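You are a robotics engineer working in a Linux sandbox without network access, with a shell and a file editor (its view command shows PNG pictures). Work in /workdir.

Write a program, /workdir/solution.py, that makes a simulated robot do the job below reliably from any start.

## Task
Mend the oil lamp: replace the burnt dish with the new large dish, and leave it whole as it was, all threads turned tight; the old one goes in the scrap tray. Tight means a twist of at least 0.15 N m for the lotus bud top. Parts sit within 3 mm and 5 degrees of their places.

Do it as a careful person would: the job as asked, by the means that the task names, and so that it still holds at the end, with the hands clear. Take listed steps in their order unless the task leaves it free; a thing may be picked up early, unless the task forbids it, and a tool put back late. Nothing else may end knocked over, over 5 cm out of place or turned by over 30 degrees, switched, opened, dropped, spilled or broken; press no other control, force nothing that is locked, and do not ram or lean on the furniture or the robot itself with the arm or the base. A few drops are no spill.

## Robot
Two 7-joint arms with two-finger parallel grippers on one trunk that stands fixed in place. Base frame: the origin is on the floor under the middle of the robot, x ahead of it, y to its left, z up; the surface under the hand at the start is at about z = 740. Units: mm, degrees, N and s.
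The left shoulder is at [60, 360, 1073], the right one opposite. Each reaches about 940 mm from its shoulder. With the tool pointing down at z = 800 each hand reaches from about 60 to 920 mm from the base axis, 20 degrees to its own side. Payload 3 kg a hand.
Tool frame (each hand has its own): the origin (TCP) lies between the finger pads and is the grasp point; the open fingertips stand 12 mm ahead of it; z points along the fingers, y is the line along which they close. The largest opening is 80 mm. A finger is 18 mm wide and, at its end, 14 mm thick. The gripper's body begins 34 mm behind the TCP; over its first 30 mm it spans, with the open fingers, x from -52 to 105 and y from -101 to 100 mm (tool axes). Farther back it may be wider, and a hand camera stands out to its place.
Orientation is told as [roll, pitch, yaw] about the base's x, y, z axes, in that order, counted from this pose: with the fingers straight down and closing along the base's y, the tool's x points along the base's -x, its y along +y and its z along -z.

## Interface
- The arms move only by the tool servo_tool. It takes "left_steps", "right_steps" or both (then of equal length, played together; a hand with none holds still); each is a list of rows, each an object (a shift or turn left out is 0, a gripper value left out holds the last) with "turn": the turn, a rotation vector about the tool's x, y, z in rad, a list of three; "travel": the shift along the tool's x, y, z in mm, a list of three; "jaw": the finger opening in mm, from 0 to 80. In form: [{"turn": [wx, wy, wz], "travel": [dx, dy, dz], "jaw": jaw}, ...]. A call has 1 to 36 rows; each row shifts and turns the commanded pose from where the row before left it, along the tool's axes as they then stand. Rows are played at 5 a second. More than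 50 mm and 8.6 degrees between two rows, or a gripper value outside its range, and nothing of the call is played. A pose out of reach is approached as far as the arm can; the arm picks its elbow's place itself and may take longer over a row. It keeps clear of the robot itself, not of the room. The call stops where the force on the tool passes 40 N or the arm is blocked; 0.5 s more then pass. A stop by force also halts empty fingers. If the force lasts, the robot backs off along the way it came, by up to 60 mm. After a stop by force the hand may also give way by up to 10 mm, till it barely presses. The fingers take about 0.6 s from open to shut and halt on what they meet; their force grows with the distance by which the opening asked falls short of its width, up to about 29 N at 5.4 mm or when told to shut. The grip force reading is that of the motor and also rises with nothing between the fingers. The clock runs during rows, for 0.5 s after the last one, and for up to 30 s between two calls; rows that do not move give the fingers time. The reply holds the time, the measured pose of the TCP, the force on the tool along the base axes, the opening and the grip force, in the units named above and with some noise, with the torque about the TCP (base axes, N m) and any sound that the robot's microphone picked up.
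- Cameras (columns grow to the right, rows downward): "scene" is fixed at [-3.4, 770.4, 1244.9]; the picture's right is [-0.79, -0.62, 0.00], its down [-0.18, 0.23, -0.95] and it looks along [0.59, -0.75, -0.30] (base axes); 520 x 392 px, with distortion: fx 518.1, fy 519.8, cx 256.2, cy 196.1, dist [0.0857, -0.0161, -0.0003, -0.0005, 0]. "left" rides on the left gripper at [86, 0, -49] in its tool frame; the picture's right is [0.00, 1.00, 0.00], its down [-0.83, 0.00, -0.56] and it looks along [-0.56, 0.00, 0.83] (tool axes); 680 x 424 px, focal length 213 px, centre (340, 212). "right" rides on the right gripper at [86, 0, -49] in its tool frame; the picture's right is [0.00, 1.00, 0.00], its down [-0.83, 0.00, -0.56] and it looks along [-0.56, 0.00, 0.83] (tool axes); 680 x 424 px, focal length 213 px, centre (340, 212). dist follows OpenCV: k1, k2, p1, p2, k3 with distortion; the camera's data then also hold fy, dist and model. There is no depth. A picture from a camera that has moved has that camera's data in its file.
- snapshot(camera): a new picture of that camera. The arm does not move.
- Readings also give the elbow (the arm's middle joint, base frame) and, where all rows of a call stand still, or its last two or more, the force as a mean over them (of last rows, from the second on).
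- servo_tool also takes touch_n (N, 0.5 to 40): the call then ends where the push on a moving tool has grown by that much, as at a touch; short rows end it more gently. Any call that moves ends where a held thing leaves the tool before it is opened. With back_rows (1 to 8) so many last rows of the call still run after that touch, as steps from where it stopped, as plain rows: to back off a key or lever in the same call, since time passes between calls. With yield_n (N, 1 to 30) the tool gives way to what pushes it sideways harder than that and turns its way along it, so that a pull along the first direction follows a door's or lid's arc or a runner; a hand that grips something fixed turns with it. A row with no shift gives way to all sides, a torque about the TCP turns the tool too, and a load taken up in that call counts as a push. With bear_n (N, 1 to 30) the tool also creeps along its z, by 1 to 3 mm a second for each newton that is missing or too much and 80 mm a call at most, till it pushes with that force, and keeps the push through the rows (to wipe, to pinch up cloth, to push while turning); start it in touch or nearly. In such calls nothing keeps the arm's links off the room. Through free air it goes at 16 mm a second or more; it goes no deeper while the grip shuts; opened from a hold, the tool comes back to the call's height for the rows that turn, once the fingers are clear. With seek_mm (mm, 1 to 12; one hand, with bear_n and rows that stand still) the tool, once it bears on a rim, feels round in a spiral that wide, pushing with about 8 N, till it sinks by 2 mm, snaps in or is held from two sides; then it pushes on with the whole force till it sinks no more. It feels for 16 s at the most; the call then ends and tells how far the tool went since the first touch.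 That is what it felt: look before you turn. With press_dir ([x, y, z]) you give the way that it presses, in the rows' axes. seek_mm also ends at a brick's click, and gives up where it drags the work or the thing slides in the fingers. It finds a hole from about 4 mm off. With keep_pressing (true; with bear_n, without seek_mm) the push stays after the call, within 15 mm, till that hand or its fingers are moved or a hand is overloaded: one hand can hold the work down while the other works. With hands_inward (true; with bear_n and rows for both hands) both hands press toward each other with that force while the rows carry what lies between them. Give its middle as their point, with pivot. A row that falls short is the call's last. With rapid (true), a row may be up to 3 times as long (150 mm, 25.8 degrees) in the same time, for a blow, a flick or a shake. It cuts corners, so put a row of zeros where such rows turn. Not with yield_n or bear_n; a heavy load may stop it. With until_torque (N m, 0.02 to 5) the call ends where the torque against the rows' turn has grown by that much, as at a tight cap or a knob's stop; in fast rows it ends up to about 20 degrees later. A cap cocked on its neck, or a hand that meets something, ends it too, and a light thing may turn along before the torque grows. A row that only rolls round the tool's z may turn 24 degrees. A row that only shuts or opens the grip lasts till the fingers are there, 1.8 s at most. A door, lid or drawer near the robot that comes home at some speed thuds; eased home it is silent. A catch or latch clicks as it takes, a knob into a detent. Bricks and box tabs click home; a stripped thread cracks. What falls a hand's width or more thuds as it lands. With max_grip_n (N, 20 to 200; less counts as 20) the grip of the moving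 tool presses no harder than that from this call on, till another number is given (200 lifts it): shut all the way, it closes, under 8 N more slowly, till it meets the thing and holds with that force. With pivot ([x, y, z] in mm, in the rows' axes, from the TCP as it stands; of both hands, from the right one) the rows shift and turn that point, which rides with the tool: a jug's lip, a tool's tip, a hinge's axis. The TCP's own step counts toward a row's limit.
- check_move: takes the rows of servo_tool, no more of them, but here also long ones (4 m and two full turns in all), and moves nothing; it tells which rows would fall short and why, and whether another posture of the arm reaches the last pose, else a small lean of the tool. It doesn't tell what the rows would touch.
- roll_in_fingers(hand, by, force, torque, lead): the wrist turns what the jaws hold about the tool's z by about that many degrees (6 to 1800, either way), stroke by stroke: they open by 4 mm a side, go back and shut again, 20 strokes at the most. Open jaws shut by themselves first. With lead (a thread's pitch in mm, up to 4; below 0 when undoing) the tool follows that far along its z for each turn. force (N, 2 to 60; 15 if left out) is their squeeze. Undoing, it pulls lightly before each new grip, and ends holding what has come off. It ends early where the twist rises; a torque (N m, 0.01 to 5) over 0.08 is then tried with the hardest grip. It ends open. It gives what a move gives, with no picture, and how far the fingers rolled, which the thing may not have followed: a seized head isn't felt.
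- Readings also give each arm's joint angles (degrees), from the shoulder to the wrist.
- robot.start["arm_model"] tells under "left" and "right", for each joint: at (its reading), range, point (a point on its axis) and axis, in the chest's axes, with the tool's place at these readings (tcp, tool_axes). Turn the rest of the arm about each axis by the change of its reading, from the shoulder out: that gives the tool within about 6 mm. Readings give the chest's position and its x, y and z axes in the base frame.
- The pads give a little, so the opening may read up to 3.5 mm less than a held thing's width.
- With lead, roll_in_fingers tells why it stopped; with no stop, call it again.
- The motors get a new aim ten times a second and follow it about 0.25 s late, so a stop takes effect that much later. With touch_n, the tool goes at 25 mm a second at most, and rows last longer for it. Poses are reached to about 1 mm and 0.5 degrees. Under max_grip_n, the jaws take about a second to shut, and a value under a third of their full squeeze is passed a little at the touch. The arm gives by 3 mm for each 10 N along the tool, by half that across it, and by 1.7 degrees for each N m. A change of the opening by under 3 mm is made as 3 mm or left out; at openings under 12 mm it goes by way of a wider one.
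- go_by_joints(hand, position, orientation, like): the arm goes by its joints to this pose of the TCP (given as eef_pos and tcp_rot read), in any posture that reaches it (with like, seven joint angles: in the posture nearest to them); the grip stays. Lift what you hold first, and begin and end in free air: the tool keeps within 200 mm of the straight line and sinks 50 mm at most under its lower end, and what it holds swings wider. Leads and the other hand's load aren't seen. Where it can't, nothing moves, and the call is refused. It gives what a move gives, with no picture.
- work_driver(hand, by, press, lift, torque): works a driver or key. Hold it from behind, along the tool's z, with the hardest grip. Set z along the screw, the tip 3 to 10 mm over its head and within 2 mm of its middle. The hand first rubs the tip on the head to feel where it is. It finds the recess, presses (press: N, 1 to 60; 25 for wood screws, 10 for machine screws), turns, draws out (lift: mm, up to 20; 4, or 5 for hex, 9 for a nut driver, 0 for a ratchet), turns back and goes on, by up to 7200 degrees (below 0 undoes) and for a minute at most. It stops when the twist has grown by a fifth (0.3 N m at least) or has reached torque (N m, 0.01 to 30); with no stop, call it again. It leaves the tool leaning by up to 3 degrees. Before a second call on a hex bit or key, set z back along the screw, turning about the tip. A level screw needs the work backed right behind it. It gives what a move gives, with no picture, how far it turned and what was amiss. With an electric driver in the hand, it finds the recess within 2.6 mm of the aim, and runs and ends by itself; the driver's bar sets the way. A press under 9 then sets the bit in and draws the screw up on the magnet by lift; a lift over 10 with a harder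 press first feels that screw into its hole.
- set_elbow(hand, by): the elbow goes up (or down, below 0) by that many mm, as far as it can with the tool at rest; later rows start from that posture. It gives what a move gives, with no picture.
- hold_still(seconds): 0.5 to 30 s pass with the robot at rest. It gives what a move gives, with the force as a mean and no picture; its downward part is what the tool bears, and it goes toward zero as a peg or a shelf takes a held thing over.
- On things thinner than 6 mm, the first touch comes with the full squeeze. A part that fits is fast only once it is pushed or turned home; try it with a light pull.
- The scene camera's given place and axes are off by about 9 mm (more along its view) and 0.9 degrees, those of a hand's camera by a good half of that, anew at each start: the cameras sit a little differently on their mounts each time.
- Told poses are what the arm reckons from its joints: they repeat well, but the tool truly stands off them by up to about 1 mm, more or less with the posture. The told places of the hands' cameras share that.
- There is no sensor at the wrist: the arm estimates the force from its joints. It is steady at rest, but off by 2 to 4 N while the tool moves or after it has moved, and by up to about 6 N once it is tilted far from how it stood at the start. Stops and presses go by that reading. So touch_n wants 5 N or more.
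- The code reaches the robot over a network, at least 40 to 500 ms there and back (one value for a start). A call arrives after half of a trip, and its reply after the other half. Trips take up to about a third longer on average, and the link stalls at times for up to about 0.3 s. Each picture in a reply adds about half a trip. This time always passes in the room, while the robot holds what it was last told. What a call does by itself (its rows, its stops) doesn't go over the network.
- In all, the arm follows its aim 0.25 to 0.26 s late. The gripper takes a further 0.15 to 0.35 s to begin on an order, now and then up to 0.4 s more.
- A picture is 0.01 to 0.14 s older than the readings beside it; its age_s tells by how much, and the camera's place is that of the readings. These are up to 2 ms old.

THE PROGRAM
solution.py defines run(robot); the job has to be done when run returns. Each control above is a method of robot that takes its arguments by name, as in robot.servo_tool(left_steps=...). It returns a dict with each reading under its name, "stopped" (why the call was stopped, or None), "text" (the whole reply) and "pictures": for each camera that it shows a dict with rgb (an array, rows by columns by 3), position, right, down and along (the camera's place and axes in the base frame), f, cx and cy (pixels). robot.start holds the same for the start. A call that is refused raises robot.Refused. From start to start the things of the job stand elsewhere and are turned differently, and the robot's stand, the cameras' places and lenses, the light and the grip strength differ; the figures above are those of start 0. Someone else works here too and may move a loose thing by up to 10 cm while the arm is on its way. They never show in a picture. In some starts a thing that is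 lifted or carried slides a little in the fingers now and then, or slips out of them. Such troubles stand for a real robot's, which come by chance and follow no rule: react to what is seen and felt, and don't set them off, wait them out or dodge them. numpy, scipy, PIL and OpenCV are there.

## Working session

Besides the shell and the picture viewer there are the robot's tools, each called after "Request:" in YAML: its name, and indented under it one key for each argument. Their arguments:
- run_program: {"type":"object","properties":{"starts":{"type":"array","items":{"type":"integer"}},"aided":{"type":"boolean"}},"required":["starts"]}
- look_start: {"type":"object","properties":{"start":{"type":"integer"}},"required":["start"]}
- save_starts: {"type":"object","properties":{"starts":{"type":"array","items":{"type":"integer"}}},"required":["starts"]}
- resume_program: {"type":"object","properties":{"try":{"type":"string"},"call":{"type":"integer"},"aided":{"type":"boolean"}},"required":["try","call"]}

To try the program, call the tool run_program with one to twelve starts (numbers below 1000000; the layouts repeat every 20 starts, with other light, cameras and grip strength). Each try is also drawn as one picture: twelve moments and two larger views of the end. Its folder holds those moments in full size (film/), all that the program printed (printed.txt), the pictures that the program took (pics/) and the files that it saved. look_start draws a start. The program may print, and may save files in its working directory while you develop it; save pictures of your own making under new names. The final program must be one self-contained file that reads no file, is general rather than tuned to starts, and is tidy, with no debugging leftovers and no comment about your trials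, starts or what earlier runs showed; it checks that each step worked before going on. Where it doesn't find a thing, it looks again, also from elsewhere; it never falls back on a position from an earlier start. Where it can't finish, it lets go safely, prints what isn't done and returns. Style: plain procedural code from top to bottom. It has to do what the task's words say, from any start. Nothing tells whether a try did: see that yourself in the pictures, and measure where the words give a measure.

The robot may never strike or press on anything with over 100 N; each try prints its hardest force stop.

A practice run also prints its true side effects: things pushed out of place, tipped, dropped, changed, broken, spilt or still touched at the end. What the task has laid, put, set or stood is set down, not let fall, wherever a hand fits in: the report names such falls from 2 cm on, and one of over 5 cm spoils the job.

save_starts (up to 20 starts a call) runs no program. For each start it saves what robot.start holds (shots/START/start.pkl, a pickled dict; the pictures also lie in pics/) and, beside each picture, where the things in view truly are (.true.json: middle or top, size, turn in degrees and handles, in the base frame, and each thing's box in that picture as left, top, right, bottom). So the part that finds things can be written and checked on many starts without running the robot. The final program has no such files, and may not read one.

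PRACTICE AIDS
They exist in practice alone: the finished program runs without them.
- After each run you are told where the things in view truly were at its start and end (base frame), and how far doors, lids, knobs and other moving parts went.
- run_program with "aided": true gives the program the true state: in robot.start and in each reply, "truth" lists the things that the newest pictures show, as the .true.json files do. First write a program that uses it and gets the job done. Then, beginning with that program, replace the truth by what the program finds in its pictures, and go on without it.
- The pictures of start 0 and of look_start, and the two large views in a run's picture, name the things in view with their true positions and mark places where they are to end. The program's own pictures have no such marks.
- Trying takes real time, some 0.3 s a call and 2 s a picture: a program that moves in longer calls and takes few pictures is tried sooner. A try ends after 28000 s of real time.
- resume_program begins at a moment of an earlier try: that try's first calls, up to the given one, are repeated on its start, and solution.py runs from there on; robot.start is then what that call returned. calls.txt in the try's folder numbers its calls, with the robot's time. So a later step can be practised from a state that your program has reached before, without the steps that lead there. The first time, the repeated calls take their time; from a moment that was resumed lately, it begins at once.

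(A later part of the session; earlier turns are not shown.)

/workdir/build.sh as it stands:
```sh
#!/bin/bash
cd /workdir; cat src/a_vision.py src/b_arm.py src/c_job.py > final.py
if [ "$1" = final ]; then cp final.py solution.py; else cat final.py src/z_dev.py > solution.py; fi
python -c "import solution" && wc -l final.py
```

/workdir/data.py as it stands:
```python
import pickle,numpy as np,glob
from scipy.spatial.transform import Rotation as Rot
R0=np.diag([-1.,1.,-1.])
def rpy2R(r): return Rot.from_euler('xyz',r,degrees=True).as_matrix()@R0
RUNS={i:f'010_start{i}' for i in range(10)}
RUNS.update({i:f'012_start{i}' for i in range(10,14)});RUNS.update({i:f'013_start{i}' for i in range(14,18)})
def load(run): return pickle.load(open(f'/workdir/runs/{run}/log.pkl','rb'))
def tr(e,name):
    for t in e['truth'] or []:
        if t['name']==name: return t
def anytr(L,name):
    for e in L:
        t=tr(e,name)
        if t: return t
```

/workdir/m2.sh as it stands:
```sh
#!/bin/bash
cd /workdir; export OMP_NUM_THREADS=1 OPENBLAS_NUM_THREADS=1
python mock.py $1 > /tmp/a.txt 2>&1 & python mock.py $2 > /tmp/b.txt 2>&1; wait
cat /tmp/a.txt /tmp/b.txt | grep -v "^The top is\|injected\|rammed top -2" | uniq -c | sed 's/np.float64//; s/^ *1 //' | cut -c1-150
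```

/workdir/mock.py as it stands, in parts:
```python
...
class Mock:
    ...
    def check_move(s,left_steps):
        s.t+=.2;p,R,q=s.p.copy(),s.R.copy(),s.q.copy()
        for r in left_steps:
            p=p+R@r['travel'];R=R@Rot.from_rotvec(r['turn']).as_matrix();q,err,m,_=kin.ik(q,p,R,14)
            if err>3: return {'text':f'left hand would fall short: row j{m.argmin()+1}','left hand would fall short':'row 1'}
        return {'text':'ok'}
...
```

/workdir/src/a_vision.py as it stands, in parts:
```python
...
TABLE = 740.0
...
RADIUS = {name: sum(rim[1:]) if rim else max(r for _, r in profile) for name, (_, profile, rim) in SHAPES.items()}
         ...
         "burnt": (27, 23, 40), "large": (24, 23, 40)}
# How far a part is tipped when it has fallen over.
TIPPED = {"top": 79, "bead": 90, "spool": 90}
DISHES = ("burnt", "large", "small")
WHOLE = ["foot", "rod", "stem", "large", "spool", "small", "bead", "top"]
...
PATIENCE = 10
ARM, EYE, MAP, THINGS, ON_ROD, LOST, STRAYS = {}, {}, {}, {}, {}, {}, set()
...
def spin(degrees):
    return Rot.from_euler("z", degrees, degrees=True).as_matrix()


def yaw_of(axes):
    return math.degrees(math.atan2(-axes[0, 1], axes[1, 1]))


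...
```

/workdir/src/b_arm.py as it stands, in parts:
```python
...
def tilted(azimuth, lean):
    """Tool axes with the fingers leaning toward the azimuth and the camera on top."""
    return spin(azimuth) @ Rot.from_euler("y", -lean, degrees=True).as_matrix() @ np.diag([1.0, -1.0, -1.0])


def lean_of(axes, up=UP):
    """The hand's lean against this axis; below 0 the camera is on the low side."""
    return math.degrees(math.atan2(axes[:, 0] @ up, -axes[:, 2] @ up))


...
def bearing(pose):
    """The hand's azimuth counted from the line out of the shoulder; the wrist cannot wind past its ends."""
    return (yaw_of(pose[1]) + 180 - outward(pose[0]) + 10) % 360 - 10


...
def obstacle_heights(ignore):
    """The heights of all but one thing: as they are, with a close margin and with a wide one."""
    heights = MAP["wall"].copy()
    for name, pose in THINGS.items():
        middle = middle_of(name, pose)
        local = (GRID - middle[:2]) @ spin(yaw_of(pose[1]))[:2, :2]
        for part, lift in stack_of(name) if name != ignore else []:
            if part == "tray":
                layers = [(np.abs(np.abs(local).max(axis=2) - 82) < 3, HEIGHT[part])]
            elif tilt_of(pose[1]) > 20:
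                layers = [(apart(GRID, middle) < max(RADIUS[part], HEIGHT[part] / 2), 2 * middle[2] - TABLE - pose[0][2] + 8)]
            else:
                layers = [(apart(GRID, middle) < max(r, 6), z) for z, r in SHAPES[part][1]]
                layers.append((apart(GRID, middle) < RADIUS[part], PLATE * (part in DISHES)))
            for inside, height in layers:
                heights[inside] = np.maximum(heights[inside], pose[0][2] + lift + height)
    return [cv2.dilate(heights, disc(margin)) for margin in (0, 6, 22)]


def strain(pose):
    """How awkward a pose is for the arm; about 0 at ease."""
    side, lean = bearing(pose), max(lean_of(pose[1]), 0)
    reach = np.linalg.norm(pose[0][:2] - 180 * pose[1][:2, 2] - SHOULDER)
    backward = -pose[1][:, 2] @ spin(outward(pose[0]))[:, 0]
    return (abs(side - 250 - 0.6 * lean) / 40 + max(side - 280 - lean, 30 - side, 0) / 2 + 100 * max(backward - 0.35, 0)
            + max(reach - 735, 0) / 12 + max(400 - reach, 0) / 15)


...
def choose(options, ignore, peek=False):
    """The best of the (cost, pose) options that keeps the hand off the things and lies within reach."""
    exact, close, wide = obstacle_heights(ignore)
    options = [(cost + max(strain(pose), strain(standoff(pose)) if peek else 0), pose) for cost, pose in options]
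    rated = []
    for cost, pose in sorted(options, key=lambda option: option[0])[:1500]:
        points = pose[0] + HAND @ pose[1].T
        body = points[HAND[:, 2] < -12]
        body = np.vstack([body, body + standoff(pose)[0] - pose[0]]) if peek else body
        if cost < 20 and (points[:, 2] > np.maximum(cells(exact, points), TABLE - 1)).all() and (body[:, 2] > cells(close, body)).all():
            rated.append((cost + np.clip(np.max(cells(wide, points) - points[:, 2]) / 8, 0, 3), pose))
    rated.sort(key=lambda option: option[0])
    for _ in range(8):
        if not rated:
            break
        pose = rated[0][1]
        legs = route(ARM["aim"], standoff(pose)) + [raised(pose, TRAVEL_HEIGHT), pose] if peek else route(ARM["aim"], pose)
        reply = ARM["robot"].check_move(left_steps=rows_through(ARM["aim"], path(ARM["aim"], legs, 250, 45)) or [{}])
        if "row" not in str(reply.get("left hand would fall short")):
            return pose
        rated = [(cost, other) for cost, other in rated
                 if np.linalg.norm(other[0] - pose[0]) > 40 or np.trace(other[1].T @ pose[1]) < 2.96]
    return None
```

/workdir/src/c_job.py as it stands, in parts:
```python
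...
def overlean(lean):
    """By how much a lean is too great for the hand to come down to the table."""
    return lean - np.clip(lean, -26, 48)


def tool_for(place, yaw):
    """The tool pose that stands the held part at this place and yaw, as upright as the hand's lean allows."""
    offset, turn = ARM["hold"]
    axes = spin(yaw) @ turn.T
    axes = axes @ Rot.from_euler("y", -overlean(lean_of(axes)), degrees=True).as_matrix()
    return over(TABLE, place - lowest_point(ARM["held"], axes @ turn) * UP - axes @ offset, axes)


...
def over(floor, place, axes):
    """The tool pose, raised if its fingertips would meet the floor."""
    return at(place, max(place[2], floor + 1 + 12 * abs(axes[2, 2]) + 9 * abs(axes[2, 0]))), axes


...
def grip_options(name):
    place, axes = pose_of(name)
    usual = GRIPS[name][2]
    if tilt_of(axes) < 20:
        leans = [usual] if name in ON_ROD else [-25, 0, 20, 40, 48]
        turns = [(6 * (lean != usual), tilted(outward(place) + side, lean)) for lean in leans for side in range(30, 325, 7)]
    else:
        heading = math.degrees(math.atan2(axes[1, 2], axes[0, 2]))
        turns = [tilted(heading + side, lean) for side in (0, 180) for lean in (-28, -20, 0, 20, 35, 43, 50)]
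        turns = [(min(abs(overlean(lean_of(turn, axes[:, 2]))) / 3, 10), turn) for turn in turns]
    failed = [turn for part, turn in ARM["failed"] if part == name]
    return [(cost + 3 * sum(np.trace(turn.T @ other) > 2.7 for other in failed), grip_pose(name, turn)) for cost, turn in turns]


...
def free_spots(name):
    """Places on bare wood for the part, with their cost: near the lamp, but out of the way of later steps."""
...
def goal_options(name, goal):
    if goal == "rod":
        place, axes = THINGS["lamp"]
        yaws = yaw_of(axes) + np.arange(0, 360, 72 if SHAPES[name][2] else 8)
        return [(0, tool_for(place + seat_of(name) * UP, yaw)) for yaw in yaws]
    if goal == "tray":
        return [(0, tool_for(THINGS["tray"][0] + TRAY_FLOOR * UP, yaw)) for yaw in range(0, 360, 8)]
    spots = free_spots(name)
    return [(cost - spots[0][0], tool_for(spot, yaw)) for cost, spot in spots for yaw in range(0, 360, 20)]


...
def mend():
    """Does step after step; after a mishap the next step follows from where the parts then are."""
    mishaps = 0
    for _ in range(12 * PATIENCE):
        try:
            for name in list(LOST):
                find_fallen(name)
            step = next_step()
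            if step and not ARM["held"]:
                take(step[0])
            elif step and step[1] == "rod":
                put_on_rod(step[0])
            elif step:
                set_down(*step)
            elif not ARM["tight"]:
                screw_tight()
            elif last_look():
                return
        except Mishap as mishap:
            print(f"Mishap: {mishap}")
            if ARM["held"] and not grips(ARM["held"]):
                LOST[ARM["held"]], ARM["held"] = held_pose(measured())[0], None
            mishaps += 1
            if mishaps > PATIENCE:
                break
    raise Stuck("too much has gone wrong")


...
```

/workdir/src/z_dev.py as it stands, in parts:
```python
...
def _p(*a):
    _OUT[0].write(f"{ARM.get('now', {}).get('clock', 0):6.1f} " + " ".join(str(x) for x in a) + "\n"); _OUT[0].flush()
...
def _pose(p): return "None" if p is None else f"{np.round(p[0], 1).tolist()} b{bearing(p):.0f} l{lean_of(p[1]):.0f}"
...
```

```bash
cd /workdir && python - <<'E'
import re
s=open('mock.py').read()
s=s.replace("""        for r in left_steps:
            p=p+R@r['travel'];R=R@Rot.from_rotvec(r['turn']).as_matrix();q,err,m,_=kin.ik(q,p,R,14)
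            if err>3: return {'text':f'left hand would fall short: row j{m.argmin()+1}','left hand would fall short':'row 1'}""","""        for i,r in enumerate(left_steps):
            p=p+R@r['travel'];R=R@Rot.from_rotvec(r['turn']).as_matrix();q,err,m,_=kin.ik(q,p,R,14)
            if err>3: return {'text':f'left hand would fall short: row {i}/{len(left_steps)} j{m.argmin()+1} {m.min():.0f} err {err:.0f} {M._pose((p,R))} {np.degrees(q).round()}','left hand would fall short':'row 1'}""")
open('mock.py','w').write(s)
E
./m2.sh 3 12 | tail; for n in 3 12; do grep -m4 "check" /tmp/out$n.txt; grep -B4 -m1 "choose None" /tmp/out$n.txt; done; grep "check" /tmp/out12.txt | tail -8
```

```text
Letting go where the hand is: the hand finds no way to bring the top to the table
   short 15 [ 530.  203. 1051.] j 6 b 176
   short 37 [ 530.  203. 1080.] j 6 b 176
3 False [-0.0, 0.0] 389 154 ((0.1), 'tray', [521.0, 0.0, 763.0]) (0, 6, [530.0, 203.0, 1051.0]) cpu 56
   fall bead 64
   -> [ 30. -10.  78.] 90
     10 Mishap: the hand finds no way to bring the bead to the table
Stopped, as too much has gone wrong. Not done: the large is not on the lamp, the small is not on the lamp, the bead is not on the lamp, the top is not
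Letting go where the hand is: the hand finds no way to bring the bead to the table
12 False [] 225 76 ((-33.4), 'burnt', [626.0, -46.0, 785.0]) (8, 7, [520.0, 100.0, 1130.0]) cpu 35
 368.2   check left hand would fall short: row 1/6 j6 0 err 227 [530.3, 203.0, 1025.0] b176 l0 [ -19.   29.   53.   90.  157.  -33. -166.]
 368.2   check left hand would fall short: row 1/6 j6 0 err 227 [530.3, 203.0, 1025.0] b176 l0 [ -19.   29.   53.   90.  157.  -33. -166.]
 368.2   check left hand would fall short: row 1/7 j6 0 err 227 [530.3, 203.0, 1025.0] b176 l0 [ -19.   29.   53.   90.  157.  -33. -166.]
 368.2   check left hand would fall short: row 1/6 j6 0 err 227 [530.3, 203.0, 1025.0] b176 l0 [ -19.   29.   53.   90.  157.  -33. -166.]
 368.2   check left hand would fall short: row 1/6 j6 0 err 227 [530.3, 203.0, 1025.0] b176 l0 [ -19.   29.   53.   90.  157.  -33. -166.]
 368.2   check left hand would fall short: row 1/6 j6 0 err 227 [530.3, 203.0, 1025.0] b176 l0 [ -19.   29.   53.   90.  157.  -33. -166.]
 368.2   check left hand would fall short: row 1/7 j6 0 err 227 [530.3, 203.0, 1025.0] b176 l0 [ -19.   29.   53.   90.  157.  -33. -166.]
 368.2   check left hand would fall short: row 1/7 j6 0 err 227 [530.3, 203.0, 1025.0] b176 l0 [ -19.   29.   53.   90.  157.  -33. -166.]
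 368.2   choose None
 199.4   check left hand would fall short: row 5/6 j7 0 err 34 [446.4, 105.4, 755.8] b253 l-26 [ 59.  29. -24. 139. -61.  16. 119.]
 199.4   check left hand would fall short: row 4/5 j7 0 err 42 [447.9, 102.9, 755.8] b234 l-26 [ 23.  27.   8. 137. -96.  23. 119.]
 199.4   check left hand would fall short: row 5/6 j7 0 err 47 [406.4, 85.4, 755.8] b258 l-26 [ 55.  26. -14. 141. -65.  21. 119.]
 199.4   check left hand would fall short: row 5/6 j7 0 err 57 [426.4, 145.4, 755.8] b250 l-26 [ 29.  24.   2. 143. -83.  25. 119.]
 136.5   STOP injected slip
 140.9 take RAISED injected slip
 148.2   fallen bead 3 s0.69 [613.3 -42.  832.4] yaw -17.4 []
 148.2 found bead False call 85
 148.2   choose None
 199.4   check left hand would fall short: row 5/6 j7 0 err 34 [446.4, 105.4, 755.8] b253 l-26 [ 59.  29. -24. 139. -61.  16. 119.]
 199.4   check left hand would fall short: row 4/5 j7 0 err 42 [447.9, 102.9, 755.8] b234 l-26 [ 23.  27.   8. 137. -96.  23. 119.]
 199.4   check left hand would fall short: row 5/6 j7 0 err 47 [406.4, 85.4, 755.8] b258 l-26 [ 55.  26. -14. 141. -65.  21. 119.]
 199.4   check left hand would fall short: row 5/6 j7 0 err 57 [426.4, 145.4, 755.8] b250 l-26 [ 29.  24.   2. 143. -83.  25. 119.]
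 199.4   check left hand would fall short: row 5/6 j7 0 err 49 [407.9, 82.9, 755.8] b239 l-26 [ 27.  26.  11. 140. -94.  25. 119.]
 199.4   check left hand would fall short: row 5/6 j7 0 err 51 [367.9, 42.9, 755.8] b246 l-26 [ 42.  25.   4. 140. -86.  24. 119.]
 199.4   check left hand would fall short: row 5/6 j7 0 err 44 [347.9, 2.9, 755.8] b251 l-26 [ 63.  27. -11. 138. -73.  21. 119.]
 199.4   check left hand would fall short: row 4/6 j7 0 err 9 [424.2, 107.3, 965.0] b275 l-26 [ 29.  -6.  13. 143. -31.  52. 119.]
```

```bash
cd /workdir && python - <<'E'
s=open('src/b_arm.py').read()
s=s.replace("""2 * middle[2] - TABLE - pose[0][2] + 8)]""","""middle[2] - pose[0][2] + RADIUS[part] + 6)]""")
s=s.replace("""    side, lean = bearing(pose), max(lean_of(pose[1]), 0)
""","""    side, lean = bearing(pose), min(lean_of(pose[1]), 2 * lean_of(pose[1]))
""")
s=s.replace("""100 * max(backward - 0.35, 0)""","""100 * max(backward - 0.35, 0)
            + 20 * max(-backward - 0.3, 0)""").replace("""20 * max(-backward - 0.3, 0)
            + max(reach""","""20 * max(-backward - 0.3, 0) + max(reach""")
s=s.replace("""    rated.sort(key=lambda option: option[0])
    for _ in range(8):
        if not rated:
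            break
        pose = rated[0][1]
""","""    for _ in range(12):
        if not rated:
            break
        pose = min(rated, key=lambda option: option[0])[1]
""")
s=s.replace("""        rated = [(cost, other) for cost, other in rated
""","""        rated = [(cost + 2 * (np.trace(other[1].T @ pose[1]) > 2.8), other) for cost, other in rated
""")
open('src/b_arm.py','w').write(s)
E
grep -n -A8 "^def strain" src/b_arm.py; ./build.sh; grep -l "left the tool\|slipped" runs/0*_start*/out.txt runs/0*_start*/printed.txt 2>/dev/null; grep -h -B3 -A3 "left the tool" runs/01[4-7]_start*/out.txt | cut -c1-220 | head -50
```

```text
152:def strain(pose):
153-    """How awkward a pose is for the arm; about 0 at ease."""
154-    side, lean = bearing(pose), min(lean_of(pose[1]), 2 * lean_of(pose[1]))
155-    reach = np.linalg.norm(pose[0][:2] - 180 * pose[1][:2, 2] - SHOULDER)
156-    backward = -pose[1][:, 2] @ spin(outward(pose[0]))[:, 0]
157-    return (abs(side - 250 - 0.6 * lean) / 40 + max(side - 280 - lean, 30 - side, 0) / 2 + 100 * max(backward - 0.35, 0)
158-            + 20 * max(-backward - 0.3, 0) + max(reach - 735, 0) / 12 + max(400 - reach, 0) / 15)
159-
160-
1150 final.py
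runs/014_start0/out.txt
runs/017_start104/out.txt
runs/017_start108/out.txt
runs/014_start0/printed.txt
runs/017_start104/printed.txt
runs/017_start108/printed.txt
 134.7   choose [540.8, 201.2, 904.0] b247 l0
 138.7   locate lamp True s0.71 err [0.5, 0.7, -0.0] yaw 0.1 tilt 0.0/0
 141.3   locate lamp True s0.62 err [0.8, 1.2, -0.0] yaw 0.2 tilt 0.0/0
 143.8   STOP stopped in row 5 (left hand): the held thing left the tool; the commanded pose is now the measured one
 145.6 take RAISED stopped in row 5 (left hand): the held thing left the tool; the commanded pose is now the 
 145.6   choose None
 145.6 take RAISED the hand has no room to take the bead
 145.6 bring RAISED the hand has no room to take the bead
--
 138.5   choose [445.7, 160.7, 892.0] b275 l40
 141.6   locate lamp True s0.70 err [0.2, -0.5, -0.0] yaw -0.5 tilt 0.0/0
 144.1   locate lamp True s0.73 err [0.1, -1.0, -0.0] yaw -0.2 tilt 0.0/0
 145.6   STOP stopped in row 4 (left hand): the held thing left the tool; the commanded pose is now the measured one
 146.7 take RAISED stopped in row 4 (left hand): the held thing left the tool; the commanded pose is now the 
 148.8   locate small False s0.00 
 151.1   locate small True s0.38 err [29.7, 4.8, -123.0] yaw -1.1 tilt 0.0/0
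 151.1 found small False call 97
--
 127.0   choose [446.8, 199.6, 904.0] b247 l0
 130.1   locate lamp True s0.59 err [-0.5, 0.5, 0.0] yaw 0.4 tilt 0.0/0
 132.5   locate lamp True s0.52 err [-0.2, 1.0, 0.0] yaw 0.6 tilt 0.0/0
 134.2   STOP stopped in row 4 (left hand): the held thing left the tool; the commanded pose is now the measured one
 135.5 take RAISED stopped in row 4 (left hand): the held thing left the tool; the commanded pose is now the 
 138.2   locate bead True s0.44 err [368.2, 384.5, -151.0] yaw -15.0 tilt 0.0/0
 138.2 found bead False call 82
 138.2   choose [446.8, 200.0, 892.0] b275 l40
```

```bash
cd /workdir && ./m2.sh "3 8" "12 5"
```

```text
Still running in the background as job /tmp/bash_jobs.1000/3c167948cbfd (pid 5989).
```

```bash
cd /workdir && cat /tmp/a.txt /tmp/b.txt | tail; ps aux | grep mock.py | head -3; tail -5 /tmp/m3/out.txt /tmp/m12/out.txt | cut -c1-150
```

```text
Mishap: the bead does not stay where it is seen
Mishap: the bead does not stay where it is seen
Mishap: the bead does not stay where it is seen
Mishap: the bead does not stay where it is seen
Mishap: the bead does not stay where it is seen
Mishap: the bead does not stay where it is seen
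Mishap: the bead does not stay where it is seen
Mishap: the bead does not stay where it is seen
Stopped, as too much has gone wrong. Not done: the large is not on the lamp, the spool is not on the lamp, the small is not on the lamp, the bead is not on the lamp, the top is not on the lamp, the top is not tight.
5 False [] 1037 268 (np.float64(-3.0), 'small', [540.0, 360.0, 749.0]) (9, 7, [520.0, 100.0, 1130.0]) cpu 193
agent     6105  0.0  0.0   4320  2660 ?        S    14:26   0:00 grep mock.py
tail: option used in invalid context -- 5
```

```bash
cd /workdir && cat /tmp/a.txt; tail -n 8 /tmp/m3/out.txt | cut -c1-150; wc -l /tmp/m3/out.txt; head -n 12 /tmp/b.txt
```

```text
1554.6   feel False 755.9 [759.8, 401.5, 755.9] [0, 0, 0]
1554.6   locate top True s0.70 [756.7 419.4 749.8] yaw -80.1
1556.4 took top call 1144
1556.4   choose [763.0, 382.7, 757.1] b278 l48
1559.5   hold  s0.70/0.70 fit [760.  400.  809.4] yaw -80.1 | kept [760.  400.1 809.4] yaw -80.1 gap 26.6
1563.8   feel True 749.1 [763.0, 382.7, 757.1] [0, 0, 0]
1566.4 LAID top table call 1151
1566.4 PUT top call 1151
705 /tmp/m3/out.txt
   fall bead 64
   -> [ 30. -10.  78.] 90
Mishap: injected slip
   fall spool 40
   -> [-211.  100.    0.] 90
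Mishap: injected slip
   fall top 69
   -> [-161.   64.    0.] 0
Mishap: injected slip
The top is tight; after the last steps it still bore up to 0.26 N m
12 True [-0.0, -0.1] 690 271 (np.float64(-18.0), 'burnt', [626.0, -46.0, 833.0]) (4, 7, [606.0, 285.0, 760.0]) cpu 104
   fall bead 215
```

```bash
cd /workdir && pkill -f mock.py; python - <<'E'
s=open('src/c_job.py').read()
s=s.replace('''def tool_for(place, yaw):
    """The tool pose that stands the held part at this place and yaw, as upright as the hand's lean allows."""
    offset, turn = ARM["hold"]
    axes = spin(yaw) @ turn.T
    axes = axes @ Rot.from_euler("y", -overlean(lean_of(axes)), degrees=True).as_matrix()
''','''def tip_when_laid():
    """How far the held part is tipped as it is laid down. One that the hand cannot stand is laid on its side."""
    tip = overlean(lean_of(ARM["hold"][1].T))
    return math.copysign(TIPPED[ARM["held"]], tip) if abs(tip) > 20 and ARM["held"] in TIPPED else tip


def tool_for(place, yaw):
    """The tool pose that lays the held part down at this place and yaw."""
    offset, turn = ARM["hold"]
    axes = spin(yaw) @ turn.T @ Rot.from_euler("y", -tip_when_laid(), degrees=True).as_matrix()
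''')
s=s.replace('''    spots = free_spots(name)
    return [(cost - spots[0][0], tool_for(spot, yaw)) for cost, spot in spots for yaw in range(0, 360, 20)]
''','''    spots, tip = free_spots(name), tip_when_laid()
    options = [(cost - spots[0][0], tool_for(spot, yaw)) for cost, spot in spots for yaw in range(0, 360, 20)]
    if abs(tip) < 70:
        return options
    next_lean = LEANS[0] if tip > 0 else LEANS[-1]
    return [(cost + 2 * strain((place, tilted(yaw_of(axes) + 180, next_lean))), (place, axes)) for cost, (place, axes) in options]
''')
s=s.replace("for lean in (-28, -20, 0, 20, 35, 43, 50)]","for lean in LEANS]")
s=s.replace("""turns = [(min(abs(overlean(lean_of(turn, axes[:, 2]))) / 3, 10), turn) for turn in turns]""","""turns = [(abs(overlean(lean_of(turn, axes[:, 2]))), turn) for turn in turns]
        turns = [(tip / 5 if tip < 20 else 10, turn) for tip, turn in turns]""")
s=s.replace("range(12 * PATIENCE)","range(7 * PATIENCE)")
open('src/c_job.py','w').write(s)
s=open('src/a_vision.py').read()
s=s.replace('''DISHES = (''','''LEANS = (-28, -20, 0, 20, 35, 43, 50)
DISHES = (''').replace("# How far a part is tipped when it has fallen over.","# How far a part is tipped when it has fallen over, and the leans of the hand for taking it then.")
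open('src/a_vision.py','w').write(s)
E
./build.sh; timeout 500 ./m2.sh "3" "8"
```

```text
1161 final.py
   fall burnt 77
   fall top 65
   -> [-155.  -68.    0.] 79
3 True [-0.0, 0.0] 558 224 ((-0.5), 'top', [780.0, 399.0, 756.0]) (8, 7, [520.0, 100.0, 1130.0]) cpu 65
   fall top 212
   -> [-12.  29.  78.] 79
   fall small 44
Stopped, as the hand has no room to take the top. Not done: the large is not on the lamp, the spool is not on the lamp, the small is not on the lamp, 
8 False [-0.0] 251 101 ((-13.1), 'top', [620.0, 200.0, 754.0]) (9, 7, [520.0, 100.0, 1130.0]) cpu 43
```

Request:
run_program:
  starts: [120,121,122,123,124,125]
  aided: true

```text
start 120: the program ran to its end; ended at 18 s after 11 calls; force stops 0; side effects: none; picture: runs/019_start120/film.png
truly, at the start (base frame, mm): oil lamp foot middle [542.0, 201.0, 830.0], turned 108.0 degrees; lamp stem middle [542.0, 201.0, 793.0], turned 108.0 degrees; large dish middle [642.0, -61.0, 754.0], turned 103.0 degrees; lamp spool middle [542.0, 201.0, 850.0], turned 108.0 degrees; small dish middle [545.0, 202.0, 877.0], turned 108.0 degrees; red enamel bead middle [542.0, 201.0, 900.0], turned 108.0 degrees; lotus bud top middle [542.0, 201.0, 929.0], turned 108.0 degrees; burnt dish middle [547.0, 203.0, 823.0], turned 108.0 degrees; scrap top [495.0, -29.0, 744.0], turned -5.0 degrees; red gift box right inner wall middle [453.0, 509.0, 741.0], turned to 0.0 degrees (shut 90.0, open 0.0); red gift box right wall top middle [453.0, 540.0, 741.0], turned to 0.0 degrees (shut 90.0, open 0.0); red gift box right back ear middle [535.0, 582.0, 741.0], turned to 0.0 degrees (shut 90.0, open 0.0); red gift box right lid wing middle [618.0, 592.0, 741.0], turned to 0.0 degrees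 (shut 90.0, open 0.0); scrap tray middle [495.0, -29.0, 755.0], turned -5.0 degrees; red gift box right outer wall middle [453.0, 573.0, 741.0], turned to -0.0 degrees (shut 90.0, open 0.0)
truly, at the end (base frame, mm): oil lamp foot middle [542.0, 201.0, 830.0], turned 108.0 degrees; lamp stem middle [542.0, 201.0, 793.0], turned 108.0 degrees; large dish middle [642.0, -61.0, 754.0], turned 103.0 degrees; lamp spool middle [542.0, 201.0, 850.0], turned 108.0 degrees; small dish middle [545.0, 202.0, 877.0], turned 108.0 degrees; red enamel bead middle [542.0, 201.0, 900.0], turned 108.0 degrees; lotus bud top middle [542.0, 201.0, 929.0], turned 108.0 degrees; burnt dish middle [547.0, 203.0, 823.0], turned 108.0 degrees; scrap top [495.0, -29.0, 744.0], turned -5.0 degrees; scrap tray middle [495.0, -29.0, 755.0], turned -5.0 degrees
truly, parts that move: red gift box right inner wall turns from 90 (shut) to 0 (open) degrees: 0 at the start, 0 to 0 on the way, 0 at the end; red gift box right wall top turns from 90 (shut) to 0 (open) degrees: 0 at the start, 0 to 0 on the way, 0 at the end; red gift box right back ear turns from 90 (shut) to 0 (open) degrees: 0 at the start, 0 to 0 on the way, 0 at the end; red gift box right lid wing turns from 90 (shut) to 0 (open) degrees: 0 at the start, 0 to 0 on the way, 0 at the end; red gift box right outer wall turns from 90 (shut) to 0 (open) degrees: -0 at the start, -0 to -0 on the way, -0 at the end
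    pose, score = max((pose, score), search(name, views), key=score_of)
                                     ~~~~~~^^^^^^^^^^^^^
  File "solution.py", line 1220, in g
    if after: after(r, *a, **k)
              ~~~~~^^^^^^^^^^^^
  File "solution.py", line 1240, in <lambda>
    _wrap("search", lambda r, n, v: _p("  fallen", n, len(v), f"s{r[1]:.2f}", r[0] and _err(n, r[0]), [(t["centre"], t["tilt"]) for t in ARM.get("truth") or [] if t["name"] == _NAMES[n]]))
                                                                                                        ~^^^^^^^^^^
KeyError: 'centre'

start 121: the program ran to its end; ended at 17 s after 11 calls; force stops 0; side effects: none; picture: runs/019_start121/film.png
truly, at the start (base frame, mm): oil lamp foot middle [523.0, 137.0, 830.0], turned 120.0 degrees; large dish middle [712.0, -83.0, 754.0], turned 105.0 degrees; lamp spool middle [523.0, 137.0, 850.0], turned 120.0 degrees; small dish middle [527.0, 139.0, 877.0], turned 120.0 degrees; red enamel bead middle [523.0, 137.0, 900.0], turned 120.0 degrees; lotus bud top middle [523.0, 137.0, 929.0], turned 120.0 degrees; burnt dish middle [528.0, 140.0, 823.0], turned 120.0 degrees; scrap top [521.0, -100.0, 744.0], turned -90.0 degrees; red gift box right inner wall middle [553.0, 459.0, 741.0], turned to 0.0 degrees (shut 90.0, open 0.0); red gift box right wall top middle [553.0, 490.0, 741.0], turned to 0.0 degrees (shut 90.0, open 0.0); red gift box right outer wall middle [553.0, 523.0, 741.0], turned to -0.0 degrees (shut 90.0, open 0.0); red gift box right back ear middle [635.0, 532.0, 741.0], turned to 0.0 degrees (shut 90.0, open 0.0); red gift box right front ear middle [472.0, 532.0, 741.0], turned to -0.0 degrees (shut 90.0, open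 0.0)
truly, at the end (base frame, mm): oil lamp foot middle [523.0, 137.0, 830.0], turned 120.0 degrees; lamp stem middle [523.0, 137.0, 793.0], turned 120.0 degrees; large dish middle [712.0, -83.0, 754.0], turned 105.0 degrees; lamp spool middle [523.0, 137.0, 850.0], turned 120.0 degrees; small dish middle [527.0, 139.0, 877.0], turned 120.0 degrees; red enamel bead middle [523.0, 137.0, 900.0], turned 120.0 degrees; lotus bud top middle [523.0, 137.0, 929.0], turned 120.0 degrees; burnt dish middle [528.0, 140.0, 823.0], turned 120.0 degrees; scrap top [521.0, -100.0, 744.0], turned -90.0 degrees; scrap tray middle [521.0, -100.0, 755.0], turned -90.0 degrees
truly, parts that move: red gift box right inner wall turns from 90 (shut) to 0 (open) degrees: 0 at the start, 0 to 0 on the way, 0 at the end; red gift box right wall top turns from 90 (shut) to 0 (open) degrees: 0 at the start, 0 to 0 on the way, 0 at the end; red gift box right outer wall turns from 90 (shut) to 0 (open) degrees: -0 at the start, -0 to -0 on the way, -0 at the end; red gift box right back ear turns from 90 (shut) to 0 (open) degrees: 0 at the start, 0 to 0 on the way, 0 at the end; red gift box right front ear turns from 90 (shut) to 0 (open) degrees: -0 at the start, -0 to -0 on the way, -0 at the end
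    pose, score = max((pose, score), search(name, views), key=score_of)
                                     ~~~~~~^^^^^^^^^^^^^
  File "solution.py", line 1220, in g
    if after: after(r, *a, **k)
              ~~~~~^^^^^^^^^^^^
  File "solution.py", line 1240, in <lambda>
    _wrap("search", lambda r, n, v: _p("  fallen", n, len(v), f"s{r[1]:.2f}", r[0] and _err(n, r[0]), [(t["centre"], t["tilt"]) for t in ARM.get("truth") or [] if t["name"] == _NAMES[n]]))
                                                                                                        ~^^^^^^^^^^
KeyError: 'centre'

start 122: the program ran to its end; ended at 20 s after 11 calls; force stops 0; side effects: none; picture: runs/019_start122/film.png
truly, at the start (base frame, mm): oil lamp foot middle [497.0, 92.0, 830.0], turned 113.0 degrees; lamp stem middle [497.0, 92.0, 793.0], turned 113.0 degrees; large dish middle [585.0, -121.0, 754.0], turned 96.0 degrees; lamp spool middle [497.0, 92.0, 850.0], turned 113.0 degrees; small dish middle [500.0, 94.0, 877.0], turned 113.0 degrees; red enamel bead middle [497.0, 92.0, 900.0], turned 113.0 degrees; lotus bud top middle [497.0, 92.0, 929.0], turned 113.0 degrees; burnt dish middle [502.0, 95.0, 823.0], turned 113.0 degrees; scrap top [371.0, -150.0, 744.0], turned -90.0 degrees; scrap tray middle [371.0, -150.0, 755.0], turned -90.0 degrees; red gift box right lid wing middle [569.0, 492.0, 741.0], turned to 0.0 degrees (shut 90.0, open 0.0); oil lamp leaflet middle [779.0, 13.0, 873.0], turned -86.0 degrees; red gift box right back ear middle [485.0, 481.0, 741.0], turned to 0.0 degrees (shut 90.0, open 0.0)
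truly, at the end (base frame, mm): oil lamp foot middle [497.0, 92.0, 830.0], turned 113.0 degrees; lamp stem middle [497.0, 92.0, 793.0], turned 113.0 degrees; large dish middle [585.0, -121.0, 754.0], turned 96.0 degrees; lamp spool middle [497.0, 92.0, 850.0], turned 113.0 degrees; small dish middle [500.0, 94.0, 877.0], turned 113.0 degrees; red enamel bead middle [497.0, 92.0, 900.0], turned 113.0 degrees; lotus bud top middle [497.0, 92.0, 929.0], turned 113.0 degrees; burnt dish middle [502.0, 95.0, 823.0], turned 113.0 degrees; scrap top [371.0, -150.0, 744.0], turned -90.0 degrees; oil lamp leaflet middle [779.0, 13.0, 873.0], turned -86.0 degrees
truly, parts that move: red gift box right lid wing turns from 90 (shut) to 0 (open) degrees: 0 at the start, 0 to 0 on the way, 0 at the end; red gift box right back ear turns from 90 (shut) to 0 (open) degrees: 0 at the start, 0 to 0 on the way, 0 at the end; red gift box right inner wall turns from 90 (shut) to 0 (open) degrees: 0 at the start, 0 to 0 on the way, 0 at the end; red gift box right wall top turns from 90 (shut) to 0 (open) degrees: 0 at the start, 0 to 0 on the way, 0 at the end; red gift box right outer wall turns from 90 (shut) to 0 (open) degrees: -0 at the start, -0 to -0 on the way, -0 at the end
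    pose, score = max((pose, score), search(name, views), key=score_of)
                                     ~~~~~~^^^^^^^^^^^^^
  File "solution.py", line 1220, in g
    if after: after(r, *a, **k)
              ~~~~~^^^^^^^^^^^^
  File "solution.py", line 1240, in <lambda>
    _wrap("search", lambda r, n, v: _p("  fallen", n, len(v), f"s{r[1]:.2f}", r[0] and _err(n, r[0]), [(t["centre"], t["tilt"]) for t in ARM.get("truth") or [] if t["name"] == _NAMES[n]]))
                                                                                                        ~^^^^^^^^^^
KeyError: 'centre'

start 123: the program ran to its end; ended at 15 s after 11 calls; force stops 0; side effects: none; picture: runs/019_start123/film.png
truly, at the start (base frame, mm): oil lamp foot middle [687.0, 269.0, 830.0], turned 75.0 degrees; lamp stem middle [687.0, 269.0, 793.0], turned 75.0 degrees; large dish middle [718.0, 5.0, 754.0], turned 77.0 degrees; lamp spool middle [687.0, 269.0, 850.0], turned 75.0 degrees; small dish middle [691.0, 268.0, 877.0], turned 75.0 degrees; red enamel bead middle [687.0, 269.0, 900.0], turned 75.0 degrees; lotus bud top middle [687.0, 269.0, 929.0], turned 75.0 degrees; burnt dish middle [693.0, 268.0, 823.0], turned 75.0 degrees; scrap top [521.0, 0.0, 744.0], turned -90.0 degrees; scrap tray middle [521.0, 0.0, 755.0], turned -90.0 degrees
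truly, at the end (base frame, mm): oil lamp foot middle [687.0, 269.0, 830.0], turned 75.0 degrees; lamp stem middle [687.0, 269.0, 793.0], turned 75.0 degrees; large dish middle [718.0, 5.0, 754.0], turned 77.0 degrees; lamp spool middle [687.0, 269.0, 850.0], turned 75.0 degrees; small dish middle [691.0, 268.0, 877.0], turned 75.0 degrees; red enamel bead middle [687.0, 269.0, 900.0], turned 75.0 degrees; lotus bud top middle [687.0, 269.0, 929.0], turned 75.0 degrees; burnt dish middle [693.0, 268.0, 823.0], turned 75.0 degrees; scrap top [521.0, 0.0, 744.0], turned -90.0 degrees; scrap tray middle [521.0, 0.0, 755.0], turned -90.0 degrees
    pose, score = max((pose, score), search(name, views), key=score_of)
                                     ~~~~~~^^^^^^^^^^^^^
  File "solution.py", line 1220, in g
    if after: after(r, *a, **k)
              ~~~~~^^^^^^^^^^^^
  File "solution.py", line 1240, in <lambda>
    _wrap("search", lambda r, n, v: _p("  fallen", n, len(v), f"s{r[1]:.2f}", r[0] and _err(n, r[0]), [(t["centre"], t["tilt"]) for t in ARM.get("truth") or [] if t["name"] == _NAMES[n]]))
                                                                                                        ~^^^^^^^^^^
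KeyError: 'centre'

start 124: the program ran to its end; ended at 16 s after 11 calls; force stops 0; side effects: none; picture: runs/019_start124/film.png
truly, at the start (base frame, mm): oil lamp foot middle [445.0, 161.0, 830.0], turned 123.0 degrees; lamp stem middle [445.0, 161.0, 793.0], turned 123.0 degrees; large dish middle [596.0, -37.0, 754.0], turned 111.0 degrees; lamp spool middle [445.0, 161.0, 850.0], turned 123.0 degrees; small dish middle [449.0, 164.0, 877.0], turned 123.0 degrees; red enamel bead middle [445.0, 161.0, 900.0], turned 123.0 degrees; lotus bud top middle [445.0, 161.0, 929.0], turned 123.0 degrees; burnt dish middle [450.0, 165.0, 823.0], turned 123.0 degrees; scrap top [371.0, -100.0, 744.0], turned -90.0 degrees; red gift box right inner wall middle [403.0, 459.0, 741.0], turned to 0.0 degrees (shut 90.0, open 0.0); red gift box right wall top middle [403.0, 490.0, 741.0], turned to 0.0 degrees (shut 90.0, open 0.0); red gift box right back ear middle [485.0, 532.0, 741.0], turned to 0.0 degrees (shut 90.0, open 0.0); red gift box right outer wall middle [403.0, 523.0, 741.0], turned to -0.0 degrees (shut 90.0, open 0.0); red gift box right lid wing middle [568.0, 542.0, 741.0], turned to 0.0 degrees (shut 90.0, open 0.0); scrap tray middle [371.0, -100.0, 755.0], turned -90.0 degrees
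truly, at the end (base frame, mm): oil lamp foot middle [445.0, 161.0, 830.0], turned 123.0 degrees; lamp stem middle [445.0, 161.0, 793.0], turned 123.0 degrees; large dish middle [596.0, -37.0, 754.0], turned 111.0 degrees; lamp spool middle [445.0, 161.0, 850.0], turned 123.0 degrees; small dish middle [449.0, 164.0, 877.0], turned 123.0 degrees; red enamel bead middle [445.0, 161.0, 900.0], turned 123.0 degrees; lotus bud top middle [445.0, 161.0, 929.0], turned 123.0 degrees; burnt dish middle [450.0, 165.0, 823.0], turned 123.0 degrees; scrap top [371.0, -100.0, 744.0], turned -90.0 degrees; oil lamp leaflet middle [800.0, 92.0, 873.0], turned -95.0 degrees
truly, parts that move: red gift box right inner wall turns from 90 (shut) to 0 (open) degrees: 0 at the start, 0 to 0 on the way, 0 at the end; red gift box right wall top turns from 90 (shut) to 0 (open) degrees: 0 at the start, 0 to 0 on the way, 0 at the end; red gift box right back ear turns from 90 (shut) to 0 (open) degrees: 0 at the start, 0 to 0 on the way, 0 at the end; red gift box right outer wall turns from 90 (shut) to 0 (open) degrees: -0 at the start, -0 to -0 on the way, -0 at the end; red gift box right lid wing turns from 90 (shut) to 0 (open) degrees: 0 at the start, 0 to 0 on the way, 0 at the end
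    pose, score = max((pose, score), search(name, views), key=score_of)
                                     ~~~~~~^^^^^^^^^^^^^
  File "solution.py", line 1220, in g
    if after: after(r, *a, **k)
              ~~~~~^^^^^^^^^^^^
  File "solution.py", line 1240, in <lambda>
    _wrap("search", lambda r, n, v: _p("  fallen", n, len(v), f"s{r[1]:.2f}", r[0] and _err(n, r[0]), [(t["centre"], t["tilt"]) for t in ARM.get("truth") or [] if t["name"] == _NAMES[n]]))
                                                                                                        ~^^^^^^^^^^
KeyError: 'centre'

start 125: the program ran to its end; ended at 15 s after 11 calls; force stops 0; side effects: none; picture: runs/019_start125/film.png
truly, at the start (base frame, mm): oil lamp foot middle [604.0, 209.0, 830.0], turned 72.0 degrees; lamp stem middle [604.0, 209.0, 793.0], turned 72.0 degrees; large dish middle [577.0, -20.0, 754.0], turned 90.0 degrees; lamp spool middle [604.0, 209.0, 850.0], turned 72.0 degrees; small dish middle [607.0, 207.0, 877.0], turned 72.0 degrees; red enamel bead middle [604.0, 209.0, 900.0], turned 72.0 degrees; lotus bud top middle [604.0, 209.0, 929.0], turned 72.0 degrees; burnt dish middle [609.0, 207.0, 823.0], turned 72.0 degrees; scrap top [421.0, -100.0, 744.0], turned -90.0 degrees; oil lamp leaflet middle [850.0, 64.0, 873.0], turned -86.0 degrees; red gift box right inner wall middle [454.0, 458.0, 741.0], turned to 0.0 degrees (shut 90.0, open 0.0); red gift box right wall top middle [454.0, 490.0, 741.0], turned to 0.0 degrees (shut 90.0, open 0.0)
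truly, at the end (base frame, mm): oil lamp foot middle [604.0, 209.0, 830.0], turned 72.0 degrees; lamp stem middle [604.0, 209.0, 793.0], turned 72.0 degrees; large dish middle [577.0, -20.0, 754.0], turned 90.0 degrees; lamp spool middle [604.0, 209.0, 850.0], turned 72.0 degrees; small dish middle [607.0, 207.0, 877.0], turned 72.0 degrees; red enamel bead middle [604.0, 209.0, 900.0], turned 72.0 degrees; lotus bud top middle [604.0, 209.0, 929.0], turned 72.0 degrees; burnt dish middle [609.0, 207.0, 823.0], turned 72.0 degrees; scrap top [421.0, -100.0, 744.0], turned -90.0 degrees; scrap tray middle [421.0, -100.0, 755.0], turned -90.0 degrees; oil lamp leaflet middle [850.0, 64.0, 873.0], turned -86.0 degrees
truly, parts that move: red gift box right inner wall turns from 90 (shut) to 0 (open) degrees: 0 at the start, 0 to 0 on the way, 0 at the end; red gift box right wall top turns from 90 (shut) to 0 (open) degrees: 0 at the start, 0 to 0 on the way, 0 at the end; red gift box right back ear turns from 90 (shut) to 0 (open) degrees: 0 at the start, 0 to 0 on the way, 0 at the end; red gift box right outer wall turns from 90 (shut) to 0 (open) degrees: -0 at the start, -0 to -0 on the way, -0 at the end
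    pose, score = max((pose, score), search(name, views), key=score_of)
                                     ~~~~~~^^^^^^^^^^^^^
  File "solution.py", line 1220, in g
    if after: after(r, *a, **k)
              ~~~~~^^^^^^^^^^^^
  File "solution.py", line 1240, in <lambda>
    _wrap("search", lambda r, n, v: _p("  fallen", n, len(v), f"s{r[1]:.2f}", r[0] and _err(n, r[0]), [(t["centre"], t["tilt"]) for t in ARM.get("truth") or [] if t["name"] == _NAMES[n]]))
                                                                                                        ~^^^^^^^^^^
KeyError: 'centre'
```

```bash
cd /workdir && python - <<'E'
s=open('src/z_dev.py').read()
s=s.replace("""        if after: after(r, *a, **k)
""","""        try:
            if after: after(r, *a, **k)
        except Exception as e: _p("LOGERR", name, repr(e))
""")
s=s.replace("""[(t["centre"], t["tilt"]) for t""","""[(t.get("centre"), t.get("tilt")) for t""")
open('src/z_dev.py','w').write(s)
E
./build.sh
```

```text
1161 final.py
```

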